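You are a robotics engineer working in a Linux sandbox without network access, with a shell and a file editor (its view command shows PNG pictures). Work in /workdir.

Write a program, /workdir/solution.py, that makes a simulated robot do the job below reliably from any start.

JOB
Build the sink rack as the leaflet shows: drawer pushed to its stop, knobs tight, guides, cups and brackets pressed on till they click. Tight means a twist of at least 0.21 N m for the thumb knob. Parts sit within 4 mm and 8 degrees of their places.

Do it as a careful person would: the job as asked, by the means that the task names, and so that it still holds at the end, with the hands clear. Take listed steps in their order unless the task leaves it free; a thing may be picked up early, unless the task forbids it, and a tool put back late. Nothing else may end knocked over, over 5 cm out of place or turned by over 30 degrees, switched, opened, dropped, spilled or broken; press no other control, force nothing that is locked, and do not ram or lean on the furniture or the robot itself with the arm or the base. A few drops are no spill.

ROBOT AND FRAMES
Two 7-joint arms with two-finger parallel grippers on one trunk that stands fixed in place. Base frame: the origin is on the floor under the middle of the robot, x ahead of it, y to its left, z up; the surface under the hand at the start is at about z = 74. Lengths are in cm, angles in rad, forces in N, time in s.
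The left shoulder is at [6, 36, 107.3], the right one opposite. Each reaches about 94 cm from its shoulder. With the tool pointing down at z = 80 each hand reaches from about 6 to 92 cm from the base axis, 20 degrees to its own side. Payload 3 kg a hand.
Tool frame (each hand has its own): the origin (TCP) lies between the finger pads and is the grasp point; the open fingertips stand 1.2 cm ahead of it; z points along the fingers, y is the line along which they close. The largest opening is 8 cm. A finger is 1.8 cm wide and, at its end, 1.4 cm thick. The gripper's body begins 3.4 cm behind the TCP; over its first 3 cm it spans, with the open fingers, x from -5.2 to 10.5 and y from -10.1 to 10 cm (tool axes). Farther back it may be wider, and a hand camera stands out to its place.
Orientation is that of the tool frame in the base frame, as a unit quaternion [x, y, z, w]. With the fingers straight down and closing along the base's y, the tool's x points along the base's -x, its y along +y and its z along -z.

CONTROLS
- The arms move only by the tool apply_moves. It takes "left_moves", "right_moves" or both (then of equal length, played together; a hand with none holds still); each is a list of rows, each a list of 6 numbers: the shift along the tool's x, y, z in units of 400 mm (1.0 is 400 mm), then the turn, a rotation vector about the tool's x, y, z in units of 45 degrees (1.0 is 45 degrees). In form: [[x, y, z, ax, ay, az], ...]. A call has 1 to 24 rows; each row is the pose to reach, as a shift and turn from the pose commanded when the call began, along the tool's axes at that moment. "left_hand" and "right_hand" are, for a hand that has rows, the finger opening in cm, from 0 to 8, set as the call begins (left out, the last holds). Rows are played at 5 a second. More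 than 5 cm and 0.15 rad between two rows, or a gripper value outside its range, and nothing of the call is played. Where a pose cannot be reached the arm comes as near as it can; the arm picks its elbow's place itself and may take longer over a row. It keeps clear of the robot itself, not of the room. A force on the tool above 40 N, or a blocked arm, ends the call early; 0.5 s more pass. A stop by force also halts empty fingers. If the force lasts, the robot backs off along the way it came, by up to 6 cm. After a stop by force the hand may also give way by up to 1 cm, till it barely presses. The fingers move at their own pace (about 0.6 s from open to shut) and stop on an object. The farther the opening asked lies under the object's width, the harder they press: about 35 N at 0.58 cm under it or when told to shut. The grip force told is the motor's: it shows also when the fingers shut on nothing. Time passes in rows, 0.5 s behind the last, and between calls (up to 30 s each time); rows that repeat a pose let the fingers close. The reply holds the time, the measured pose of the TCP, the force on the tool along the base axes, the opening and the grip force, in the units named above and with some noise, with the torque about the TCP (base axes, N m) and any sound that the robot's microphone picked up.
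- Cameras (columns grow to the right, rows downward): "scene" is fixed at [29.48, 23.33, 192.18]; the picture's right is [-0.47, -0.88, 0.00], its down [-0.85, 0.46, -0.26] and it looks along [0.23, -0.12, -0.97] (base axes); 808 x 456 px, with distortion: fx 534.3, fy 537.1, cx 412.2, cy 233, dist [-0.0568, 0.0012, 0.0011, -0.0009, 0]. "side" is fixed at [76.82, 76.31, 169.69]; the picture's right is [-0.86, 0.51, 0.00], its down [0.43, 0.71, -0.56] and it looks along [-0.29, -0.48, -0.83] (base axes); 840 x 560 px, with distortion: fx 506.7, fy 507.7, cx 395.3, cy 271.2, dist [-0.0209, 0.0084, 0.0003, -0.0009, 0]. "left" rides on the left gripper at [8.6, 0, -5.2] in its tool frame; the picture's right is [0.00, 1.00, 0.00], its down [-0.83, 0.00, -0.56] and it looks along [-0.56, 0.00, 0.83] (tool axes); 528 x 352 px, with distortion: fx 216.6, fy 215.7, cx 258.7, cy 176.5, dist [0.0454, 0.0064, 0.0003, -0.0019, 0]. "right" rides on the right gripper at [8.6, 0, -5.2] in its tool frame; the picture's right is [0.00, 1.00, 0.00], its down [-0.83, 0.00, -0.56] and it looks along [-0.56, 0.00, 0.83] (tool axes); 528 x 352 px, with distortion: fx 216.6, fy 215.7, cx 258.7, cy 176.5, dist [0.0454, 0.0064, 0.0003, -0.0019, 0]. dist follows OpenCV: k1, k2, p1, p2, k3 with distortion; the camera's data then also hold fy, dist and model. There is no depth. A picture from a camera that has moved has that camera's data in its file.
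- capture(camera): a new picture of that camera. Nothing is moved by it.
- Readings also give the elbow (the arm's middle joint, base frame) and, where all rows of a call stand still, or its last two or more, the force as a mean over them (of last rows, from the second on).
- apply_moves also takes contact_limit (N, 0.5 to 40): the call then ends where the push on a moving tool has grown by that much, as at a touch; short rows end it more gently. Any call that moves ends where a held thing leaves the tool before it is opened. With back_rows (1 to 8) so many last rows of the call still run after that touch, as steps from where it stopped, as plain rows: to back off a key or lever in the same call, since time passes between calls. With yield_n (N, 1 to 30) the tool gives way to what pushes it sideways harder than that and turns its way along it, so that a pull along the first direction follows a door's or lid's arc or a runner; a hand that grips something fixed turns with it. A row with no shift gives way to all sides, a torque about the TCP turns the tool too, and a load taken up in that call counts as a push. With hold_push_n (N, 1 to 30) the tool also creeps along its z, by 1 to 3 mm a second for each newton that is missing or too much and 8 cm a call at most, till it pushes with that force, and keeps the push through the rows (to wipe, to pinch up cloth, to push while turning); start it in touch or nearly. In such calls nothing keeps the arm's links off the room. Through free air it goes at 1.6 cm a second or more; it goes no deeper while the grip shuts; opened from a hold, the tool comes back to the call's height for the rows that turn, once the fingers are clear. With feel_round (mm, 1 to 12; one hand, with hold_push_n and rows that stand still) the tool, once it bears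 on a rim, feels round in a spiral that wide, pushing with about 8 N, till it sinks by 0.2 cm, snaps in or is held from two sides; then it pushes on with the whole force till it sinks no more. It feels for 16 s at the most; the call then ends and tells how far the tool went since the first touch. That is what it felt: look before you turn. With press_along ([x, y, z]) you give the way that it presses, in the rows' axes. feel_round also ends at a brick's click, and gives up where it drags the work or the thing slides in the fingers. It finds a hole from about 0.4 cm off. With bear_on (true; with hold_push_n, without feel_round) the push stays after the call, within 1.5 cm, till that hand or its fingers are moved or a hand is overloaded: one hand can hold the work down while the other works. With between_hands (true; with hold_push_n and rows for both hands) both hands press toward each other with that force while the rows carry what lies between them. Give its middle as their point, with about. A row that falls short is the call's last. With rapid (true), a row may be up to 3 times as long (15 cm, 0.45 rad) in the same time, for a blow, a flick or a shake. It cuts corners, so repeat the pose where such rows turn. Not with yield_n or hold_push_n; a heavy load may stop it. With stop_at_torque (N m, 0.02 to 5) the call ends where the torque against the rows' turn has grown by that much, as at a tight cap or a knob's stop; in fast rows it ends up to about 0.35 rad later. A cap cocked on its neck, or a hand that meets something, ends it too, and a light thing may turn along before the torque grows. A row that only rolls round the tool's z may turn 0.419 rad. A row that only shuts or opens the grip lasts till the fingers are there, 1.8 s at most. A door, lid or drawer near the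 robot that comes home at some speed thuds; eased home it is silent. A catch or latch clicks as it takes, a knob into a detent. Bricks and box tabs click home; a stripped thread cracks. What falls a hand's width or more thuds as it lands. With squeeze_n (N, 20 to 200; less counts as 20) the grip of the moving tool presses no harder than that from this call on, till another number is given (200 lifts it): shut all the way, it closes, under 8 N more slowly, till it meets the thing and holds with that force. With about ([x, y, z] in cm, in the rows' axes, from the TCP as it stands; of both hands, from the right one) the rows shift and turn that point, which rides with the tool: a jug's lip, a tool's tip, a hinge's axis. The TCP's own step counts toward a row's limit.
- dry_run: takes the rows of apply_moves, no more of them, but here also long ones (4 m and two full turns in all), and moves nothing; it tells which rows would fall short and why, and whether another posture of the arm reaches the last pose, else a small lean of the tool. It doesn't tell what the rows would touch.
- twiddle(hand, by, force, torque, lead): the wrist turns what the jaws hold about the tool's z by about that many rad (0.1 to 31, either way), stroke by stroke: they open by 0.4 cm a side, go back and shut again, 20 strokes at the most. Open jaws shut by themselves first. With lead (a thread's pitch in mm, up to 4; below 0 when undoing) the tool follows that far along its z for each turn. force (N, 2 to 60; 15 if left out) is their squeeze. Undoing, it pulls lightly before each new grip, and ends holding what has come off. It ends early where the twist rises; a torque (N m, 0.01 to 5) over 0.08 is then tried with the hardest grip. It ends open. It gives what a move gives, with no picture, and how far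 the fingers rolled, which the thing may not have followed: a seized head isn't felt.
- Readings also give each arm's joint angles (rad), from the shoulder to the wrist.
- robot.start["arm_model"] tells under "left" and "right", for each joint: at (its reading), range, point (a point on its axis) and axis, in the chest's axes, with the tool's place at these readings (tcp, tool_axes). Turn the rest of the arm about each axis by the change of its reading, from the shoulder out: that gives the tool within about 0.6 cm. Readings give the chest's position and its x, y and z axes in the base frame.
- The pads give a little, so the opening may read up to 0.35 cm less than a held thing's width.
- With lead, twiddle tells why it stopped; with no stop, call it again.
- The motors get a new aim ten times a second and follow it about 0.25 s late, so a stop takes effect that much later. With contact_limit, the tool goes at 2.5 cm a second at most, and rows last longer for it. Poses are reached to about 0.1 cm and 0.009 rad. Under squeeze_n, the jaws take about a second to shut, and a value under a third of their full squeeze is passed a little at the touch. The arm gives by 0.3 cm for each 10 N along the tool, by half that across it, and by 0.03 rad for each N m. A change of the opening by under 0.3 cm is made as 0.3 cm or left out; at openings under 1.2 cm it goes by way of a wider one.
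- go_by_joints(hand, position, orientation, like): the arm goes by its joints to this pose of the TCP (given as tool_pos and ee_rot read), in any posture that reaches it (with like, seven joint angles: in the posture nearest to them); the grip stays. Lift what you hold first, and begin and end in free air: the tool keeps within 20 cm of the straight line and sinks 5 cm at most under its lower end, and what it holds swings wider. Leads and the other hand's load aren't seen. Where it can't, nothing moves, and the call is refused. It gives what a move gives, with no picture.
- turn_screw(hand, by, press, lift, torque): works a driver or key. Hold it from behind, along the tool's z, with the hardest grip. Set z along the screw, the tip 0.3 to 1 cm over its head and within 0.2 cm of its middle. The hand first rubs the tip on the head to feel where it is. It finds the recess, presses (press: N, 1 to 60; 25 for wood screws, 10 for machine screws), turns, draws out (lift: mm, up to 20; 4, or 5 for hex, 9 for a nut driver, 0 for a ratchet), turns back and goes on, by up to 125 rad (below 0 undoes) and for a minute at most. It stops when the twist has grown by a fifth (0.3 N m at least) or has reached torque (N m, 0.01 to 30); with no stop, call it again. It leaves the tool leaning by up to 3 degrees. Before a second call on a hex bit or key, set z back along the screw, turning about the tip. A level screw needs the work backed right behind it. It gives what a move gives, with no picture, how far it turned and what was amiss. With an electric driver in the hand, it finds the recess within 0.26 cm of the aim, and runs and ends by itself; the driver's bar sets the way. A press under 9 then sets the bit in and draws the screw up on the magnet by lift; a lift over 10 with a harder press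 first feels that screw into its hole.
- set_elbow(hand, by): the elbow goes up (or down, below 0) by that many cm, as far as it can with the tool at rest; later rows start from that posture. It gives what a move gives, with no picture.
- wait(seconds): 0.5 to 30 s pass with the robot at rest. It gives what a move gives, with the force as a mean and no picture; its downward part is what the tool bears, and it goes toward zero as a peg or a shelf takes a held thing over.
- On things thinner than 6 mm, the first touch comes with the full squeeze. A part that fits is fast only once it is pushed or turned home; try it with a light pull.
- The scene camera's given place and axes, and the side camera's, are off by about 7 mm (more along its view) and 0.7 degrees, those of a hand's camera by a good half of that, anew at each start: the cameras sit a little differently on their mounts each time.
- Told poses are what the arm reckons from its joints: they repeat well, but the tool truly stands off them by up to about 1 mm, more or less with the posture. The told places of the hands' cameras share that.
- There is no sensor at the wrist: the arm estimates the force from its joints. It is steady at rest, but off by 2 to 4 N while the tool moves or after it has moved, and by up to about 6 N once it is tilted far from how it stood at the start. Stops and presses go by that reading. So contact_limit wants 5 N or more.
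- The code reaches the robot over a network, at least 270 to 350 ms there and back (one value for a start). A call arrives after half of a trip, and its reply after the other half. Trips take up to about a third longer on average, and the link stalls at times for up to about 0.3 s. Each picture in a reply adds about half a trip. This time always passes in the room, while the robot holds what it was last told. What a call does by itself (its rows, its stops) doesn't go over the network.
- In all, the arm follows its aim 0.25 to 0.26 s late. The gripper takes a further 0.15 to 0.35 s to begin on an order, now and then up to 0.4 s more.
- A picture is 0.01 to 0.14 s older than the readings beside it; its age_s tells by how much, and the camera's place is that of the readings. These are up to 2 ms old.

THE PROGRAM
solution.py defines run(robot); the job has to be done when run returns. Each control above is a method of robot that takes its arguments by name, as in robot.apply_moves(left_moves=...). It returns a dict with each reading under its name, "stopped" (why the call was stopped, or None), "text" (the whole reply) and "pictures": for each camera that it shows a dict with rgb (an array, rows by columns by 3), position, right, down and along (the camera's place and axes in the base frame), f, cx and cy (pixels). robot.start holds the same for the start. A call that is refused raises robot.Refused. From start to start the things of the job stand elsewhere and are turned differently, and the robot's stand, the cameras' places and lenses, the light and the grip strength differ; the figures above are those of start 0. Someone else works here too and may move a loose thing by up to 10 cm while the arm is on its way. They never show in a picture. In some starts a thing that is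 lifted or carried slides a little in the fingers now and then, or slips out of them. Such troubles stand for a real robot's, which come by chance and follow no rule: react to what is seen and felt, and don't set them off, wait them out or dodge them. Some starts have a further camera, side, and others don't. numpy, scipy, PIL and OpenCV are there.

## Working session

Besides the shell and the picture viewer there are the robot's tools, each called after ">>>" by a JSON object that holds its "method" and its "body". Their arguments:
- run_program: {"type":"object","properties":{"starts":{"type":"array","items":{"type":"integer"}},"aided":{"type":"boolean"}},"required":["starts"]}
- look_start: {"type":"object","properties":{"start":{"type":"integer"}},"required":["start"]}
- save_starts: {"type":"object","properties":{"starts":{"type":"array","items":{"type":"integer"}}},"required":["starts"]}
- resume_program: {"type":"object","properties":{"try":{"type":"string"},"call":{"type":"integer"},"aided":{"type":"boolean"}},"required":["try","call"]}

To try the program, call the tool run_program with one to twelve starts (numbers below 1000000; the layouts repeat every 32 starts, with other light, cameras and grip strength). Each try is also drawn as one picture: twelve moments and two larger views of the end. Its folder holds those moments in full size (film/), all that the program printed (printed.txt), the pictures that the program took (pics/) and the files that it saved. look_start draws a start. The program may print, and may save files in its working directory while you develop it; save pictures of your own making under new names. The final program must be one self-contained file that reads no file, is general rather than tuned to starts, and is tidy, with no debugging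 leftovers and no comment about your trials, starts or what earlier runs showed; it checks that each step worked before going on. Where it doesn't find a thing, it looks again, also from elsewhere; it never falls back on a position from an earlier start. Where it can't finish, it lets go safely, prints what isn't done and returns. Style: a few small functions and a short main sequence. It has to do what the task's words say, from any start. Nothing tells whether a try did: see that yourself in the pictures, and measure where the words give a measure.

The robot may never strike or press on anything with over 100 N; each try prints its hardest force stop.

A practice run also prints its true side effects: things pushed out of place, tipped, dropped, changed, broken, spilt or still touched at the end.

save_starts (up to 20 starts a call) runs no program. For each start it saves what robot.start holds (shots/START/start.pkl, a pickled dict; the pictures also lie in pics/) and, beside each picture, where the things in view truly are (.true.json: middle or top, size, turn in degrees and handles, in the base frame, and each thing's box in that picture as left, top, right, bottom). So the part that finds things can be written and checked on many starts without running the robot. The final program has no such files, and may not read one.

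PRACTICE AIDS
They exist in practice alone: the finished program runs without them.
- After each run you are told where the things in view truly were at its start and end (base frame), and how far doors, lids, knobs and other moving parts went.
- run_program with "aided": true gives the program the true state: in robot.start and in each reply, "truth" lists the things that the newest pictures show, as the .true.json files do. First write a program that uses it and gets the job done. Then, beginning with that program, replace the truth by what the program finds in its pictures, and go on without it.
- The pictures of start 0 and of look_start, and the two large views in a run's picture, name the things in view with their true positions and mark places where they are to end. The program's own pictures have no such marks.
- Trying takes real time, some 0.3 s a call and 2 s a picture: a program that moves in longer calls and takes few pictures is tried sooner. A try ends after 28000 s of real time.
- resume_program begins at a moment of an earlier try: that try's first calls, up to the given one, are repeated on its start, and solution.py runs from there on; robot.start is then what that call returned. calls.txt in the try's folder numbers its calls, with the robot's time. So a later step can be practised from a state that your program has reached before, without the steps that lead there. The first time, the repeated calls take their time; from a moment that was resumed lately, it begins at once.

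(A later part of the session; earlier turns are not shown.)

```bash
cd /workdir; cat src/a_geom.py src/b_models.py
```

```text
"""Builds the sink rack with two arms, guided by the hand cameras.

Every part is found by fitting its model to pictures. A part that lies the wrong way for its place is
passed from hand to hand until one hand has a grip that can fit it. Lengths are in cm; a pose is a
4 x 4 matrix.
"""
import contextlib
import functools
import itertools
from dataclasses import dataclass, field, replace

import cv2
import numpy as np
from scipy.linalg import eigh
from scipy.spatial.transform import Rotation

cv2.setNumThreads(1)
RANDOM = np.random.default_rng(0)
X, Y, Z = np.eye(3)
SAME = np.eye(4)
TABLE = 74.0


class Trouble(Exception):
    """A step did not go as it should."""


class Blocked(Trouble):
    """An arm could not get where it was to go."""


# ------------------------------------------------------------------ geometry

def unit(v):
    return v / (np.linalg.norm(v, axis=-1, keepdims=True) + 1e-12)


def shift(*v):
    pose = np.eye(4)
    pose[:3, 3] = np.ravel(v)
    return pose


def turn(axis, degrees):
    pose = np.eye(4)
    pose[:3, :3] = cv2.Rodrigues(unit(np.asarray(axis, float)) * np.radians(degrees))[0]
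    return pose


def frame(origin, approach, closing):
    """Pose with its z along `approach` and its y toward `closing`."""
    z = unit(np.asarray(approach, float))
    y = unit(closing - np.dot(closing, z) * z)
    pose = shift(origin)
    pose[:3, :3] = np.column_stack([np.cross(y, z), y, z])
    return pose


def inv(pose):
    return np.linalg.inv(pose)


def carry(pose, points):
    """The points as one pose, or each of many poses, carries them."""
    points = np.asarray(points, float)
    origin = pose[..., :3, 3] if points.ndim == 1 else pose[..., None, :3, 3]
    return points @ np.swapaxes(pose[..., :3, :3], -1, -2) + origin


def twist(pose):
    """Shift and rotation vector of a pose."""
    return np.concatenate([pose[..., :3, 3], Rotation.from_matrix(pose[..., :3, :3]).as_rotvec()], axis=-1)


def untwist(six):
    pose = shift(six[:3])
    pose[:3, :3] = cv2.Rodrigues(np.array(six[3:], float))[0]
    return pose


def gap(a, b):
    """Distance and angle (degrees) between two poses."""
    six = twist(inv(a) @ b)
    return np.linalg.norm(six[:3]), np.degrees(np.linalg.norm(six[3:]))


def raised(pose, height):
    return shift(0, 0, height) @ pose


def backed(pose, distance):
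    return pose @ shift(0, 0, -distance)


def spaced(a, b, pitch):
    """Points at the middles of equal steps from a to b."""
    count = max(1, int(round(np.linalg.norm(b - a) / pitch)))
    return a + np.outer((np.arange(count) + 0.5) / count, b - a)


def circle(radius, a=0.0, b=0.0, sides=20):
    angles = np.arange(sides) * 2 * np.pi / sides
    return np.c_[a + radius * np.cos(angles), b + radius * np.sin(angles)]


def oblong(xs, ys):
    return [(xs[0], ys[0]), (xs[1], ys[0]), (xs[1], ys[1]), (xs[0], ys[1])]


def about(middle, half):
    return middle - half, middle + half


def anticlockwise(outline):
    flat = np.array(outline, float)
    return flat if cv2.contourArea(flat.astype(np.float32), oriented=True) > 0 else flat[::-1]


class Prism:
    """A convex outline drawn out along one axis; `curved` marks an outline that stands for a curve."""

    def __init__(self, outline, span, tint=None, axis=2, curved=False):
        flat, up = anticlockwise(outline), np.eye(3)[axis]
        bottom, top = (np.roll(np.c_[flat, np.full(len(flat), level)], axis + 1, axis=1) for level in sorted(span))
        sides = unit(np.cross(np.roll(bottom, -1, axis=0) - bottom, up))
        self.tint, self.corners = tint, np.vstack([bottom, top])
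        self.normals = np.vstack([sides, -up, up])
        self.offsets = np.r_[(sides * bottom).sum(1), -up @ bottom[0], up @ top[0]]
        self.edges = []
        for i, j in zip(range(len(flat)), np.roll(range(len(flat)), -1)):
            self.edges += [(bottom[i], bottom[j], sides[i], -up, False), (top[i], top[j], sides[i], up, False),
                           (bottom[j], top[j], sides[i], sides[j], curved)]


def block(xs, ys, zs, tint=None):
    return Prism(oblong(xs, ys), zs, tint)


def cylinder(radius, span, tint=None, at=(0, 0), axis=2):
    return Prism(circle(radius, *at), span, tint, axis, curved=True)


def walls(xs, ys, zs, thick, tint=None):
    inner = (ys[0] + thick, ys[1] - thick)
    return [block(xs, (ys[0], inner[0]), zs, tint), block(xs, (inner[1], ys[1]), zs, tint),
            block((xs[0], xs[0] + thick), inner, zs, tint), block((xs[1] - thick, xs[1]), inner, zs, tint)]


class Shape:
    """A union of prisms, with points along its edges. `marks` are patches on top: (outline, height, tint)."""

    def __init__(self, pieces, marks=(), pitch=0.3):
        self.pieces = pieces
        self.corners = np.vstack([piece.corners for piece in pieces])
        self.middle = (self.corners.min(0) + self.corners.max(0)) / 2
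        self.radius = np.linalg.norm(self.corners - self.middle, axis=1).max()
        self.normals = np.vstack([piece.normals for piece in pieces])
        self.offsets = np.concatenate([piece.offsets for piece in pieces])
        self.firsts = np.cumsum([0] + [len(piece.offsets) for piece in pieces[:-1]])
        self.patches = [(piece.corners, piece.tint) for piece in pieces if piece.tint]
        edges = [(*edge, edge[2] + edge[3], piece.tint or '', False) for piece in pieces for edge in piece.edges]
        for outline, height, tint in marks:
            ring = np.c_[anticlockwise(outline), np.full(len(outline), height)]
            self.patches.append((ring, tint))
            edges += [(a, b, Z, Z, False, np.cross(b - a, Z), tint, True) for a, b in zip(ring, np.roll(ring, -1, axis=0))]
        self.patch_corners = np.vstack([corners for corners, _ in self.patches])
        self.patch_firsts = np.cumsum([0] + [len(corners) for corners, _ in self.patches])
        runs = [spaced(a, b, pitch) for a, b, *_ in edges]
        points, edge_of = np.vstack(runs), np.repeat(np.arange(len(edges)), [len(run) for run in runs])
        start, end, face_a, face_b, curved, outward, tint, mark = (np.array(column)[edge_of] for column in zip(*edges))
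        along = unit(end - start)
        keep = mark | np.where(curved, self.depth(points + 0.01 * face_a) > 0, self.is_crease(points, along, face_a))
        self.points, self.along, self.face_a, self.face_b, self.curved, self.outward, self.tint, self.mark = (
            column[keep] for column in (points, along, face_a, face_b, curved, unit(outward), tint, mark))

    def depth(self, points):
        """About the distance from the surface, below zero inside."""
        return np.maximum.reduceat(points @ self.normals.T - self.offsets, self.firsts, axis=1).min(1)

    def is_crease(self, points, along, face):
        """Whether the union really has an edge there, not a seam in a flat face or inside it."""
        across = np.cross(along, face)
        angles = (np.arange(24) + 0.5) * np.pi / 12
        inside = sum(self.depth(points + 0.02 * (np.cos(a) * face + np.sin(a) * across)) < 1e-6 for a in angles)
        return (inside != 12) & (inside < 23)

    def hides(self, points, eye, margin=-0.012):
        """Whether the shape, grown by the margin, lies between each point and the eye."""
        near = points @ self.normals.T - self.offsets - margin
        slope = (eye @ self.normals.T - self.offsets - margin) - near
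        crossing = -near / np.where(np.abs(slope) < 1e-9, 1e-9, slope)
        enter = np.maximum.reduceat(np.where(slope < -1e-9, crossing, 0.0), self.firsts, axis=1)
        leave = np.minimum.reduceat(np.where(slope < -1e-9, 1.0, crossing), self.firsts, axis=1)
        return (enter < np.minimum(leave, 1.0)).any(1)

    def seen_from(self, eye):
        """Indices of the edge points that show from the eye, and which of them bound a patch of colour."""
        to_eye = eye - self.points
        front_a, front_b = (to_eye * self.face_a).sum(1) > 0, (to_eye * self.face_b).sum(1) > 0
        index = np.flatnonzero(np.where(self.curved, front_a != front_b, front_a | front_b))
        index = index[~self.hides(self.points[index], eye)]
        return index, ((front_a != front_b) | self.mark)[index]


# ------------------------------------------------------------------ the hand

FINGERTIP, HALF_FINGER, WIDEST = 1.2, 0.9, 8.0
BODY = np.array([[(-2.2, -10.1, -5.0), (2.2, 10.1, -3.4)], [(-3.1, -10.1, -10.3), (3.1, 10.1, -5.0)],
                 [(3.0, -2.0, -9.5), (10.5, 2.0, -4.8)], [(-5.2, -1.8, -8.8), (-3.0, 1.8, -4.6)],
                 [(-4.4, -4.4, -16.0), (4.4, 4.4, -10.3)]]) + [(-0.5, -0.5, -0.5), (0.5, 0.5, 0.2)]
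HAND_BALLS = np.array([(0, y, -7, 4.6) for y in (-7.5, -2.5, 2.5, 7.5)] + [(0, y, -1.3, 2.6) for y in (-3.5, 0, 3.5)]
                      + [(8, 0, -7, 3.4), (0, 0, -13, 5), (0, 0, -21, 6.5)], float)


def hand_boxes(narrow, wide):
    """Lowest and highest corners of the boxes that the hand fills between two openings."""
    steps = [(HALF_FINGER, 1.4, -0.5, FINGERTIP), (1.05, 2.0, -1.7, -0.5), (1.05, 2.7, -3.4, -1.7)]
    fingers = [[(-half, narrow / 2, back), (half, wide / 2 + thick, front)] for half, thick, back, front in steps]
    return np.vstack([fingers, np.sort(np.multiply(fingers, (1, -1, 1)), axis=1), BODY])


def skin(boxes, pitches):
    """Points on the faces of the boxes."""
    points = []
    for (low, high), pitch in zip(boxes, pitches):
        grid = np.array(list(itertools.product(*(np.linspace(a, b, int((b - a) / pitch) + 2) for a, b in zip(low, high)))))
        points.append(grid[((grid == low) | (grid == high)).any(1)])
    return np.vstack(points)


@functools.lru_cache(64)
def hand_skin(narrow, wide):
    return skin(hand_boxes(narrow, wide), [0.7] * 6 + [1.4] * 4 + [2.5])


def outside(boxes, points):
    """How far the nearest of the points is from the boxes."""
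    return np.maximum(boxes[:, None, 0] - points, points - boxes[:, None, 1]).max(2).min()


def box_gaps(boxes, others, poses):
    """Least gap between the boxes and the other boxes, for each pose of these."""
    theirs = poses[:, :3, :3].swapaxes(1, 2)
    mine = np.broadcast_to(np.eye(3), theirs.shape)
    axes = np.concatenate([mine, theirs, unit(np.cross(mine[:, :, None], theirs[:, None])).reshape(-1, 9, 3)], axis=1).swapaxes(1, 2)
    (a, half_a), (b, half_b) = ((some.mean(-2) @ along, np.ptp(some, axis=-2) / 2 @ np.abs(along))
                                for some, along in ((boxes, axes), (others, theirs @ axes)))
    b += poses[:, None, :3, 3] @ axes
    return (np.abs(a[:, :, None] - b[:, None]) - half_a[:, :, None] - half_b[:, None]).max(3).min((1, 2))


def finger_pieces(opening):
    outlines = [[(0, -0.5), (0, 1.2), (1.35, 1.2), (1.65, -0.5)], [(0.8, -0.5), (1.65, -0.5), (2.1, -1.5), (1.1, -1.5)],
                [(1.1, -1.5), (2.1, -1.5), (2.8, -2.8), (2.8, -4.5), (1.6, -4.5)]]
    return [Prism((np.array(outline) + (opening / 2, 0)) * (side, 1), about(0, half), tint, axis=0)
            for side in (-1, 1) for outline, half, tint in zip(outlines, (0.95, 1.0, 1.05), ('dark', None, None))]


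# ------------------------------------------------------------------ the parts

@dataclass(eq=False)
class Grip:
    """Where the tool stands on a part. `fits` marks a grip with which the part can be put in its place. The open fingers
    leave `play` on each side and may stay back by `give`. Grips of one `family` differ only by a turn that leaves the part alike."""
    pose: np.ndarray
    width: float
    cost: float
    fits: bool
    play: float
    give: float
    family: int = 0

    @property
    def opening(self):
        return min(WIDEST, self.width + 2 * self.play)

    def boxes(self):
        """What the hand fills as it comes in along its axis and closes."""
        return hand_boxes(self.width, self.opening) - [[[0, 0, 6], [0, 0, 0]]]


def pinch(tip, approach, closing, width, tilts=(0,), cost=0.0, fits=False, play=0.7, give=0.45):
    """Grips whose fingertips come as far as `tip`: one for each tilt and each side for the camera."""
    grips = []
    for tilt in tilts:
        lead = FINGERTIP * np.cos(np.radians(tilt)) + HALF_FINGER * abs(np.sin(np.radians(tilt)))
        pose = frame(tip - lead * approach, approach, closing) @ turn(Y, tilt)
        grips += [Grip(pose @ turn(Z, roll), width, cost + abs(tilt) / 40, fits, play, give) for roll in (0, 180)]
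    return grips


def leaning(*degrees):
    return (0, *degrees, *(-angle for angle in degrees))


@dataclass(eq=False)
class Kind:
    """A sort of thing. Each of its `cues` is a tint, the points where it may show best and the size of the patch; `rests` are
    the ways it can lie flat and `leans` some ways it can lean; `alike` are the turns that leave it the same, `twins` those
    that leave it nearly so but for some dark `telltales`, and `spin` is the axis about which it is round. `plain` is the merit
    that it has when well seen."""
    name: str
    shape: Shape
    cues: list = ()
    rests: list = field(default_factory=lambda: [SAME])
    leans: list = field(default_factory=list)
    grips: list = field(default_factory=list)
    alike: list = field(default_factory=lambda: [SAME])
    spin: np.ndarray = None
    yaws: range = range(0, 360, 15)
    margin: float = 0.05
    twins: list = ()
    telltales: list = ()
    plain: float = 0.55

    def levers(self, pose):
        """How far the thing, in that pose, reaches out from each of the room's axes through its middle."""
        corners = (self.shape.corners - self.shape.middle) @ pose[:3, :3].T
        return np.sqrt(((corners ** 2).sum(1, keepdims=True) - corners ** 2).max(0))

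    def spread(self, pose):
        """How far off a first guess at its pose may be."""
        loose, levers = bool(self.leans), self.levers(pose)
        return np.r_[[0.4 + 0.05 * self.shape.radius] * 2, 0.3 * loose, [0.12 * loose] * 2, 0.4 / np.sqrt(levers[2] + 3)]

    def slack(self, pose):
        """How far off a good guess may be."""
        turning = np.minimum(0.35 / self.levers(pose), 0.15)
        return np.r_[0.35, 0.35, 0.15, turning[:2] if self.leans else [0.004] * 2, turning[2]]

    def angle(self, pose, other):
        """Degrees between two poses, as far as they can be told apart."""
        if self.spin is None:
            return min(gap(pose @ same, other)[1] for same in self.alike)
        axis = other[:3, :3] @ self.spin
        return np.degrees(np.arccos(np.clip(max((pose @ same)[:3, :3] @ self.spin @ axis for same in self.alike), -1, 1)))

    def __post_init__(self):
        grips = []
        for (family, grip), same in itertools.product(enumerate(self.grips), self.alike):
            pose = same @ grip.pose
            fresh = all(np.abs(pose - other.pose).max() > 1e-6 for other in grips)
            if fresh and outside(grip.boxes(), carry(inv(pose), self.shape.points)) > -0.04:
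                grips.append(replace(grip, pose=pose, family=family))
        self.grips = grips


def turns(axis, count):
    return [turn(axis, 360 * k / count) for k in range(count)]


SIDES = (-1, 1)
PLATE_TOP, POST_LENGTH, SHELF_FLOOR, SHELF_TOP, SHELF_WALL = 1.38, 12.5, 0.4, 2.85, 7.1
STUDS = [(11.0 * u, 5.5 * v) for v in (1, -1) for u in SIDES]
RACK_MIDDLE, GUIDE_SPAN, BRACKET_SPAN, CUP_SPAN = -0.1, 8.9, 5.88, 4.22


def base_kind():
    pieces = [block(about(0, 12.6), about(0, 8.1), (0, PLATE_TOP), 'white'),
              block(about(0, 5.95), (7.54, 8.1), (PLATE_TOP, 2.7), 'dark')]
    for u, v in STUDS:
        pieces += walls(about(u, 1.2), about(v + RACK_MIDDLE, 1.2), (PLATE_TOP, 3.77), 0.3, 'white')
    holes = [(circle(0.33, u * GUIDE_SPAN, RACK_MIDDLE + v * 2.6, 12), PLATE_TOP, 'dark') for u in SIDES for v in SIDES]
    return Kind('base', Shape(pieces, holes), [('white', (0, 0, 1.2), 18), ('dark', (0, 7.8, 2.2), 3)], plain=0.46)


def guide_kind():
    pieces = [block(about(0, 0.5), about(0, 3.8), (0, 2), 'dark')]
    pieces += [cylinder(0.29, (-0.78, 0), 'dark', (0, v * 2.6)) for v in SIDES]
    grips = pinch((0, 0, 0.25), -Z, X, 1, leaning(15, 30), fits=True) + pinch((0, 0, 1.1), -Z, X, 1, leaning(20), 1, True)
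    grips += pinch((0, 2.3, 0.25), -Z, X, 1, leaning(20), 0.6, give=1.1) + pinch((0, 0, 1.7), Z, X, 1, cost=0.6, give=1.1)
    for v in (-1.1, 0, 1.1):
        grips += pinch((-0.3, v, 1), -X, Z, 2, leaning(15, 30), give=0.5)
    grips += pinch((0, 2.1, 1), -Y, X, 1, leaning(25)) + pinch((-0.3, 0, 1), -X, Y, 7.6, leaning(15, 30), 7)
    rests = [turn(Y, 90), SAME, turn(Y, 180)]
    leans = [turn(Y, 90) @ turn(Z, side * 12) for side in SIDES] + [turn(Y, 110), turn(Y, 70)]
    return Kind('guide', Shape(pieces, pitch=0.2), [('dark', [(0, 0, 1), (0, 2.4, 1)], 3.5)], rests, leans, grips, turns(Z, 2),
                twins=[shift(Z) @ roll @ shift(-Z) for roll in turns(Y, 4)[1:]], telltales=[(0, v * 2.6, -0.45) for v in SIDES], plain=0.63)


def drawer_kind():
    pieces = walls(about(0, 8.25), about(0, 6.5), (0, 6), 0.25, 'beige')
    pieces += [block(about(0, 8), about(0, 6.25), (0, 0.3), 'beige'), block(about(0, 2), (-8.1, -6.5), (3.4, 4.7), 'dark')]
    grips = pinch((0, 6.38, 3.9), -Z, Y, 0.25, leaning(15, 30), fits=True, play=1.0)
    for u in SIDES:
        grips += pinch((u * 8.13, 0, 3.9), -Z, X, 0.25, leaning(15, 30), 0.3, True, 1.0)
        grips += pinch((u * 3.5, -6.38, 3.9), -Z, Y, 0.25, leaning(15), 1.5, True, 1.0)
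    return Kind('drawer', Shape(pieces, pitch=0.5), [('beige', (0, 0, 3), 13)], grips=grips, twins=[turn(Z, 180)],
                telltales=[(u, -7.6, 4.05) for u in SIDES], plain=0.5)


def post_kind():
    pieces = [block(about(0, 0.8), about(0, 0.8), (0, POST_LENGTH), 'wood'), cylinder(0.28, (POST_LENGTH, 14.1))]
    grips = pinch((0, 0, 10.7), -Z, Y, 1.6, leaning(15, 30), fits=True)
    for height in (3, 6.2):
        grips += pinch((-0.65, 0, height), -X, Y, 1.6, leaning(20), 0.3)
    return Kind('post', Shape(pieces), [('wood', (0, 0, 7), 2)], [SAME, turn(Y, 90)], [turn(Y, 80)], grips, turns(Z, 4),
                twins=turns(Z, 16)[1:4])


def shelf_kind():
    pieces = [block(about(0, 12.5), about(0, 7.3), (0, SHELF_FLOOR), 'white')]
    pieces += walls(about(0, 8.64), about(0, 7.3), (SHELF_FLOOR, SHELF_TOP), 0.39, 'white')
    pieces += [block(about(0, 4), (-7.33, -7.3), (0.62, 2.2), 'green')]
    for v, span, half in ((-SHELF_WALL, BRACKET_SPAN, 1.14), (SHELF_WALL, CUP_SPAN, 2.26)):
        pieces += [block(about(a * span + b * half, 0.12), about(v, 0.2), (SHELF_TOP, 3.16), 'dark') for a in SIDES for b in SIDES]
    marks = [(oblong(about(0, 4), (-6.5, -4.5)), SHELF_FLOOR, 'green')]
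    marks += [(circle(0.47, u, v, 12), SHELF_FLOOR, 'dark') for u, v in STUDS]
    grips = []
    for side in SIDES:
        grips += pinch((0, side * SHELF_WALL, 0.8), -Z, Y, 0.39, leaning(15, 30), fits=True, play=0.9)
        grips += pinch((side * 8.45, 0, 0.8), -Z, X, 0.39, leaning(15, 30), 0.8, True, 0.9)
    return Kind('shelf', Shape(pieces, marks), [('green', (0, -5.5, SHELF_FLOOR), 4)], grips=grips, plain=0.38)


def knob_kind():
    pieces = [cylinder(0.8, (0, 2.2), 'brass'), cylinder(1.4, (2.2, 3.76), 'dark')]
    grips = pinch((0, 0, 2.3), -Z, Y, 2.8, fits=True) + pinch((-0.95, 0, 3.1), -X, Y, 2.8, leaning(15, 30), give=0.85)
    grips += pinch((-0.95, 0, 1.05), -X, Y, 1.6, leaning(15, 30), 0.2, give=0.85) + pinch((0, 0, 1.6), Z, Y, 1.6, cost=0.2)
    grips += pinch((-0.95, 0, 1.88), -X, Z, 3.76, leaning(22), 1.5, give=0.85)
    rests, leans = ([turn(Y, tilt) for tilt in tilts] for tilts in ((90, 0, 180), (76, 64, 103)))
    cues = [('brass', (0, 0, 1.1), 2), ('dark', (0, 0, 3.5), 3)]
    return Kind('knob', Shape(pieces, pitch=0.2), cues, rests, leans, grips, turns(Z, 16), Z)


def hook(half, tint):
    """The cap and the lip that go over a wall of the shelf; the lip lies toward -y."""
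    lip = [(-0.22, 0), (-0.55, 0), (-0.55, -1.2), (-0.5, -1.2), (-0.22, -0.95)]
    return [block(about(0, half), about(0, 0.55), (0, 1), tint), Prism(lip, about(0, half), tint, axis=0)]


def bracket_kind():
    leg = [(0.22, 0), (0.55, 0), (0.55, -2.4), (0.5, -2.4), (0.22, -2.15)]
    arm = [[(0.55, -2.4), (0.55, -0.4), (2.05, -0.4), (2.2, -0.55), (2.2, -2.4)], oblong((2.2, 3.3), (-2.4, -1.8)),
           [(3.75, -2.4), (3.75, -0.4), (3.45, -0.4), (3.3, -0.55), (3.3, -2.4)]]
    pieces = hook(0.9, 'orange') + [Prism(leg, about(0, 0.9), 'orange', axis=0)]
    pieces += [Prism(outline, about(0, 0.6), 'orange', axis=0) for outline in arm]
    grips = pinch((0, 0, -0.2), -Z, Y, 1.1, leaning(15, 30), fits=True) + pinch((0, 2.0, -2.0), -Z, X, 1.2, leaning(20), 0.5)
    grips += pinch((0, 2.1, -0.75), Z, X, 1.2, leaning(20, 40)) + pinch((0, 1.2, -1.6), -Y, X, 1.2, leaning(20), 0.2)
    for side in SIDES:
        grips += pinch((side * 0.45, 0, 0.8), side * X, Y, 1.1, leaning(15, 30), give=0.9)
        grips += pinch((side * 0.3, 1.6, -0.8), side * X, Y, 4.3, leaning(15, 30), 1, give=0.6)
        grips += pinch((side * 0.45, 1.8, -1.4), side * X, Z, 2, leaning(15, 30), 0.5, give=0.7)
    rests, leans = ([turn(Y, side * tilt) @ turn(Z, side * -5.6) for side in SIDES for tilt in tilts] for tilts in ((90,), (105, 75)))
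    rests += [SAME, turn(X, 90), turn(X, -90), turn(X, 203)]
    return Kind('bracket', Shape(pieces, pitch=0.15), [('orange', (0, 1.1, -1), 3.5)], rests, leans, grips)


def cup_kind():
    pieces = hook(2.0, 'green') + [block(about(0, 2.5), ys, (-6, 0), 'green') for ys in ((0.22, 0.5), (4.57, 4.85))]
    pieces += [Prism([(u * 2.8, 0.52), (u * 2.5, 0.22), (u * 2.5, 4.85), (u * 2.8, 4.55)], (-6, 0), 'green') for u in SIDES]
    pieces += [block(about(0, 2.5), (0.5, 4.57), (-6, -5.7), 'green')]
    grips = pinch((0, 0, -0.6), -Z, Y, 1.1, leaning(15, 30), fits=True) + pinch((0, 2.9, -2.2), -Z, X, 5.6, leaning(20), 0.5, give=1)
    grips += pinch((0, 2.5, -3.8), Z, X, 5.6, leaning(25), 0.2) + pinch((0, 2.53, -3.8), Z, Y, 4.63, leaning(25), 0.2)
    for side in SIDES:
        grips += pinch((0, 2.53 + side * 0.1, -4.3), side * Y, X, 5.6, leaning(15, 30), give=1.2)
        grips += pinch((-side * 0.4, 2.53, -4.3), side * X, Y, 4.63, leaning(15, 30), give=1.5)
    rests = [SAME, turn(X, 81), turn(X, -90), turn(Y, 90), turn(Y, -90)]
    return Kind('cup', Shape(pieces), [('green', (0, 2.4, -3), 6)], rests, [turn(X, 193)], grips)


def rod_kind():
    pieces = [cylinder(0.48, about(0, 6.8), 'brass', axis=0)]
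    pieces += [cylinder(0.72, (side * 6.8, side * 7.65), 'brass', axis=0) for side in SIDES]
    grips = pinch((0, 0, -0.5), -Z, Y, 0.96, leaning(20), fits=True, give=0.6)
    grips += pinch((2.6, 0, -0.5), -Z, Y, 0.96, leaning(20), 0.6, True, give=0.6)
    grips += pinch((5.7, 0, -0.5), -Z, Y, 0.96, leaning(20), 2, give=0.6)
    return Kind('rod', Shape(pieces), [('brass', [(0, 0, 0), (3, 0, 0), (6, 0, 0)], 3.5)], [SAME], [turn(Y, 8), turn(Y, 16)], grips,
                [a @ b for a in turns(X, 24) for b in turns(Z, 2)], X, range(0, 360, 10))


def tray_kind(fixtures):
    pieces = [block(about(0, 13.17), about(0, 15.67), (0, 0.4), 'grey'), *walls(about(0, 13.5), about(0, 16), (0, 1.05), 0.33, 'grey')]
    pieces += [block(about(u, a), about(v, b), (0.4, top), 'grey') for u, v, a, b, top in fixtures]
    return Kind('tray', Shape(pieces, pitch=0.6), margin=0, plain=0.4)


def leaflet_kind():
    drawings = [(u, v, 1.5, 1.0) for u, v in ((5, 24), (-15, 13.5), (-5, 13.5), (5, 13.5), (15, 13.5), (-10, 5))]
    marks = [(oblong(about(u, a), about(v, b)), 0, 'beige') for u, v, a, b in drawings]
    marks += [(oblong((7.8, 12.2), (8, 9)), 0, 'green')]
    return Kind('leaflet', Shape([block(about(0, 21), (0.5, 31), (-0.5, 0), 'white')], marks, 1.0), rests=[turn(X, 61)])


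@functools.lru_cache(16)
def hand_kind(opening):
    body = [block(*zip(low, high)) for low, high in BODY]
    return Kind('hand', Shape(finger_pieces(opening) + body, pitch=99), margin=0.25)


BASE, GUIDE, DRAWER, POST, SHELF = base_kind(), guide_kind(), drawer_kind(), post_kind(), shelf_kind()
KNOB, BRACKET, CUP, ROD, LEAFLET = knob_kind(), bracket_kind(), cup_kind(), rod_kind(), leaflet_kind()
DRAWER_TRAY = tray_kind([(7.5, -6.8, 4.5, 0.2, 3.15), (10, 0.45, 0.92, 0.9, 1.9), (10, 10.4, 0.92, 0.9, 1.9),
                         (-5, -13.1, 0.3, 1, 1.8), (5, -13.1, 0.3, 1, 1.8)])
SHELF_TRAY = tray_kind([(u * 3.2, -4.97, 1.25, 1.25, 2) for u in (-3, -1, 1, 3)]
                       + [(u * 3.3, -11.55, 0.22, 0.22, 1.2) for u in (-3, -1, 1, 3)])
FLOORS = {DRAWER_TRAY: 0.4, SHELF_TRAY: 0.4, BASE: PLATE_TOP, DRAWER: 0.3, SHELF: SHELF_FLOOR}
COUNTS = {BASE: 1, DRAWER: 1, SHELF: 1, POST: 4, CUP: 2, ROD: 1, KNOB: 4, BRACKET: 2, GUIDE: 2}


@dataclass(eq=False)
class Thing:
    """A thing where it is; `fitted` marks a part of the rack."""
    kind: Kind
    pose: np.ndarray
    fitted: bool = False

    @property
    def middle(self):
        return carry(self.pose, self.kind.shape.middle)


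UNSEEN = Thing(Kind('room that may be taken', Shape([block((25, 110), (-70, 85), (0, 15), 'white'),
                                                     block((76, 110), (-35, 50), (0, 26))], pitch=99)), shift(0, 0, TABLE))
```

```bash
cd /workdir; cat src/c_motion.py
```

```text
# ------------------------------------------------------------------ room to move

class Relief:
    """How high things stand over each spot of the table, as they are and grown sideways."""
    CELL, CORNER, SIZE = 0.2, np.array([15.0, -80.0]), np.array([520, 880])

    def __init__(self, things, ground):
        self.top = ground.astype(np.float32)
        for thing in things:
            for piece in thing.kind.shape.pieces:
                self.add(piece, thing.pose)
        self.near, self.wide = (cv2.dilate(self.top, np.ones((size, size))) for size in (3, 21))

    def crowding(self):
        """How much stands round each spot."""
        return cv2.GaussianBlur(self.wide - TABLE, (0, 0), 5 / self.CELL)

    def add(self, piece, pose):
        corners = carry(pose, piece.corners)
        cells = (corners[:, :2] - self.CORNER) / self.CELL
        low, high = (np.clip(end, 0, self.SIZE).astype(int) for end in (cells.min(0) - 1, cells.max(0) + 2))
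        if (high > low).all():
            covered = np.zeros(high - low, np.uint8)
            cv2.fillConvexPoly(covered, cv2.convexHull(((cells - low)[:, ::-1] * 16).astype(np.int32)), 1, shift=4)
            spots = self.CORNER + (np.argwhere(covered) + low) * self.CELL - pose[:2, 3]
            normals = piece.normals @ pose[:3, :3].T
            up = normals[:, 2] > 0.3
            roof = pose[2, 3] + ((piece.offsets[up] - spots @ normals[up, :2].T) / normals[up, 2]).min(1)
            window = self.top[low[0]:high[0], low[1]:high[1]]
            window[covered > 0] = np.maximum(window[covered > 0], np.minimum(roof, corners[:, 2].max()))

    @classmethod
    def under(cls, points, layer):
        cells = np.clip(np.rint((points[..., :2] - cls.CORNER) / cls.CELL).astype(int), 0, cls.SIZE - 1)
        return layer[cells[..., 0], cells[..., 1]]

    def headroom(self, points, layer):
        """Least height of each set of points over what lies under them."""
        return (points[..., 2] - self.under(points, layer)).min(-1)


BALL_BOTTOM = np.vstack([-Z] + [np.c_[circle(np.sin(a), sides=10), np.full(10, -np.cos(a))] for a in (0.7, 1.35)])


def undersides(balls):
    points = balls[..., None, :3] + balls[..., None, 3:] * BALL_BOTTOM
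    return points.reshape(*balls.shape[:-2], -1, 3)


def apart(balls, others):
    """Least gap between two sets of balls (x, y, z, radius)."""
    a, b = balls[..., :, None, :], others[..., None, :, :]
    return (np.linalg.norm(a[..., :3] - b[..., :3], axis=-1) - a[..., 3] - b[..., 3]).min((-1, -2))


def between(start, goal, step=4.7, long_way=False):
    """Poses on the straight way to the goal; `long_way` rolls the other way round the tool's axis."""
    change = inv(start) @ goal
    x, y, z, w = Rotation.from_matrix(change[:3, :3]).as_quat()
    roll = (np.degrees(2 * np.arctan2(z, w)) + 180) % 360 - 180
    swing = twist(change @ turn(Z, -roll))[3:]
    roll -= 360 * np.sign(roll) * long_way
    angle = np.hypot(np.linalg.norm(swing), np.radians(roll))
    count = int(max(np.linalg.norm(change[:3, 3]) / step, angle / 0.14)) + 1
    return [start @ untwist(np.r_[change[:3, 3], swing] * t) @ turn(Z, roll * t) for t in np.arange(1, count + 1) / count]


def arch(heights):
    """The lowest line without dips that stays over the heights."""
    line = np.array(heights, float)
    for i, j in itertools.combinations(range(len(line)), 2):
        line[i:j + 1] = np.maximum(line[i:j + 1], np.linspace(heights[i], heights[j], j - i + 1))
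    return line


# ------------------------------------------------------------------ the arms

DOWN = frame((0, 0, 0), -Z, Y)
EASY_POSTURE = np.array([0, 0.2, 0, 1.9, 0, 1.0, 0])
POSTURE_PULL = np.array([0, 0, 0.25, 0, 0.08, 0, 0])
EASY_REACH, FULL_REACH = 51, 79


class Arm:
    """One arm: its readings, its kinematics and what it holds (`load`, by `grip`, at `hold` in the tool's frame)."""

    def __init__(self, shop, side):
        self.shop, self.side, self.load, self.grip, self.hold = shop, side, None, None, SAME
        start = shop.robot.start
        model, chest = start['arm_model'][side], np.array(start['chest axes'])
        self.at, self.home, self.limits = self.joints, self.pose, np.array(model['range'])
        self.limits[3, 0], self.limits[5] = 0.5, (-0.1, 3.0)
        self.axes, self.pivots = np.array(model['axis']) @ chest, np.array(model['point']) @ chest + start['chest position']
        self.screws = np.zeros((7, 4, 4))
        self.screws[:, :3, :3] = np.cross(np.eye(3), unit(self.axes)[:, None])
        self.screws[:, :3, 3] = np.cross(self.pivots, unit(self.axes))
        self.camera_fix = SAME

    def reading(self, name):
        return np.array(self.shop.readings[f'{self.side}_{name}'], float)

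    @property
    def joints(self):
        return self.reading('joint angles')

    @property
    def width(self):
        return float(self.reading('width'))

    @property
    def pose(self):
        pose = shift(self.reading('tool_pos'))
        pose[:3, :3] = Rotation.from_quat(self.reading('ee_rot')).as_matrix()
        return pose

    @property
    def other(self):
        return next(arm for arm in self.shop.arms if arm is not self)

    def reach(self, spot):
        return np.linalg.norm((spot - self.pivots[0])[:2])

    def chain(self, joints):
        """Tool poses, and the joints' pivots and axes, for many postures."""
        angles = (joints - self.at)[:, :, None, None]
        steps = SAME + np.sin(angles) * self.screws + (1 - np.cos(angles)) * (self.screws @ self.screws)
        links = np.stack(list(itertools.accumulate(steps.swapaxes(0, 1), np.matmul)), axis=1)
        pivots, axes = (np.einsum('nkij,kj->nki', links[..., :3, :3], v) for v in (self.pivots, self.axes))
        return links[:, 6] @ self.home, pivots + links[..., :3, 3], axes

    def approach(self, joints, goals, pull):
        """One step of the postures toward the goals, and how far off they were."""
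        tools, pivots, axes = self.chain(joints)
        turning = Rotation.from_matrix(goals[:, :3, :3] @ tools[:, :3, :3].swapaxes(1, 2)).as_rotvec()
        miss = np.c_[(goals - tools)[:, :3, 3] / 40, turning]
        size = np.linalg.norm(miss, axis=1, keepdims=True)
        lever = np.concatenate([np.cross(axes, tools[:, None, :3, 3] - pivots) / 40, axes], axis=2)
        cramp = np.maximum(0, self.limits[:, 0] + 0.4 - joints) - np.maximum(0, joints - self.limits[:, 1] + 0.4)
        drift = pull * (0.3 * cramp - POSTURE_PULL * joints)
        wanted = miss * np.minimum(1, 0.6 / (size + 1e-9)) - np.einsum('nki,nk->ni', lever, drift)
        step = lever @ np.linalg.solve(lever.swapaxes(1, 2) @ lever + 2e-3 * np.eye(6), wanted[..., None])
        return joints + drift + step[..., 0], size[:, 0] * 40

    def strain(self, joints):
        """A cost for postures near the ends of the joints' travel or with a twisted arm."""
        margin = np.minimum(joints - self.limits[:, 0], self.limits[:, 1] - joints)
        cost = 8 * (np.maximum(0, 0.5 - margin) ** 2).sum(1) + 0.25 * joints[:, 4] ** 2 + 0.25 * joints[:, 2] ** 2
        return np.where(margin.min(1) > 0.08, cost, np.inf)

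    def postures(self, goals):
        """A posture for each goal and its strain, endless where the goal is out of reach."""
        joints, roll = np.tile(EASY_POSTURE, (len(goals), 1)), self.limits[6].mean()
        for pull in [1] * 16 + [0] * 5:
            joints, miss = self.approach(joints, goals, pull)
            joints[:, :6] = np.clip(joints[:, :6], *self.limits[:6].T)
            joints[:, 6] = (joints[:, 6] - roll + np.pi) % (2 * np.pi) + roll - np.pi
        return joints, np.where(miss < 0.3, self.strain(joints), np.inf)

    def follow(self, poses):
        """The postures along a way from where the arm is, and the worst miss on it."""
        joints, postures, worst = self.joints[None], [], 0
        for pose in poses:
            for pull in (0.5, 0, 0):
                joints, miss = self.approach(joints, pose[None], pull)
                joints = np.clip(joints, *self.limits.T)
            postures.append(joints[0])
            worst = max(worst, miss[0])
        return np.array(postures), worst

    def balls(self, joints=None):
        """Balls that cover the arm (the first six) and its hand, for each posture."""
        tools, pivots, axes = self.chain(self.joints[None] if joints is None else joints)
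        wrist, elbow = pivots[:, 5], pivots[:, 3]
        centres = [wrist + 6 * axes[:, 5], wrist - 6 * axes[:, 5], 0.7 * wrist + 0.3 * elbow, 0.4 * wrist + 0.6 * elbow,
                   elbow, (elbow + pivots[:, 0]) / 2]
        centres = np.concatenate([np.stack(centres, axis=1), carry(tools, HAND_BALLS[:, :3])], axis=1)
        radii = np.r_[6, 6, 8.5, 8.5, 9, 9, HAND_BALLS[:, 3]]
        return np.concatenate([centres, np.broadcast_to(radii[:, None], (*centres.shape[:2], 1))], axis=2)

    def boxes(self):
        """Boxes that cover the hand and its load, in the tool's frame."""
        if not self.load:
            return hand_boxes(0, WIDEST)
        corners = carry(self.hold, self.load.kind.shape.corners)
        return np.vstack([hand_boxes(self.width, self.width), [[corners.min(0), corners.max(0)]]])

    def arm_gaps(self, joints, others):
        """Least gap between this arm and the other, but for that between the hands, for each pair of postures."""
        mine, theirs = self.balls(joints), self.other.balls(others)
        return np.minimum(apart(mine[:, :6], theirs), apart(mine, theirs[:, :6]))

    def gaps(self, joints):
        """How near this arm comes to the other in each of the postures."""
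        hands = box_gaps(self.boxes(), self.other.boxes(), inv(self.chain(joints)[0]) @ self.other.pose)
        return np.minimum(hands, self.arm_gaps(joints, self.other.joints[None]))

    def costs(self, goals, relief):
        """Strain of each goal, endless where the arm cannot take it or would touch things; and the postures."""
        joints, strain = self.postures(goals)
        return np.where(relief.headroom(undersides(self.balls(joints)[:, :6]), relief.wide) > 0, strain, np.inf), joints

    def outline(self):
        """Points of the hand and its load, in the tool's frame."""
        opening = round(self.width, 1)
        load = [carry(self.hold, self.load.kind.shape.points[::3])] if self.load else []
        return np.vstack([hand_skin(opening, opening), *load])

    def play(self, poses, opening=None, **options):
        """Moves through the poses; returns the last reply."""
        if opening is not None:
            options[f'{self.side}_hand'] = float(np.clip(opening, 0, WIDEST))
        for first in range(0, len(poses), 21):
            rows = twist(inv(self.pose) @ np.array(poses[first:first + 21])) / np.repeat([40, np.pi / 4], 3)
            reply = self.shop.call('apply_moves', **{f'{self.side}_moves': rows.tolist()}, **options)
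            if reply['stopped']:
                break
        return reply

    def slide(self, goal, step=2.5, **options):
        """Moves straight to the goal through free air."""
        stopped = self.play(between(self.pose, goal, step), **options)['stopped']
        if stopped:
            raise Blocked(f'the {self.side} arm was stopped: {stopped}')

    def withdraw(self, distance):
        """Draws the hand back along its axis, slowly at first."""
        start = self.pose
        self.slide(backed(start, 3), 0.8)
        self.slide(backed(start, distance), 3.5)

    def route(self, goal, relief, long_way):
        """Poses that go up, over whatever is in the way, and down to the goal."""
        start = self.pose
        level = np.array([start] + between(start, goal, 3.5, long_way))
        heights = level[:, 2, 3] + np.maximum(0, 1.5 - relief.headroom(carry(level, self.outline()), relief.wide))
        for _ in range(2):
            level[:, 2, 3] = arch(heights)
            joints, miss = self.follow(level)
            room = relief.headroom(undersides(self.balls(joints)[:, :6]), relief.wide)
            heights = level[:, 2, 3] + np.maximum(0, 1 - room)
            if room.min() > 0:
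                break
        level[:, 2, 3] = arch(heights)
        poses = between(start, level[0], 3.5) + [level[0]] if level[0, 2, 3] > start[2, 3] + 0.2 else []
        poses += [pose for a, b in zip(level, level[1:]) for pose in between(a, b)]
        poses += [level[-1]] + between(level[-1], goal, 2.5) if level[-1, 2, 3] > goal[2, 3] + 0.01 else []
        return poses, joints, miss

    def travel(self, goal, opening=None, clearance=3.0):
        """Takes the tool to the goal, clear of the things and of the other arm."""
        relief = self.shop.relief()
        poses, joints, miss = self.route(goal, relief, False)
        if miss > 1:
            poses, joints, miss = min((poses, joints, miss), self.route(goal, relief, True), key=lambda way: way[2])
        if self.gaps(joints).min() < min(clearance, self.gaps(self.joints[None])[0] - 0.5):
            if clearance < 1 or self.other.load or gap(self.other.pose, self.other.rest)[0] < 5:
                raise Blocked('the other arm is in the way')
            self.other.park()
            return self.travel(goal, opening, clearance)
        if miss > 3 or abs(self.joints[2]) > 1.4 and not (self.load or self.other.load):
            self.play([self.pose], opening)
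            self.swing_to(goal)
        else:
            stopped = self.play(poses + poses[-1:], opening)['stopped']
            if stopped:
                raise Blocked(f'the {self.side} arm was stopped: {stopped}')
        distance, angle = gap(self.pose, goal)
        if distance > 1 or angle > 3:
            self.swing_to(goal)

    def swing_to(self, goal):
        """Reaches the goal in a fresh posture by way of the joints, high over the table."""
        if gap(self.other.pose, self.other.rest)[0] > 5 and not self.other.load:
            self.other.park()
        high, above = (raised(pose, max(0, 116 - pose[2, 3])) for pose in (self.pose, goal))
        self.slide(high, 4.5)
        self.shop.call('go_by_joints', hand=self.side, position=above[:3, 3].tolist(), like=self.postures(goal[None])[0][0].tolist(),
                       orientation=Rotation.from_matrix(above[:3, :3]).as_quat().tolist())
        self.slide(goal, 4)
        if gap(self.pose, goal)[0] > 1:
            raise Blocked(f'the {self.side} arm falls short')

    @property
    def rest(self):
        return shift(40, self.pivots[0, 1] * 1.45, 112) @ DOWN

    def park(self):
        self.travel(self.rest, clearance=0.5)
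```

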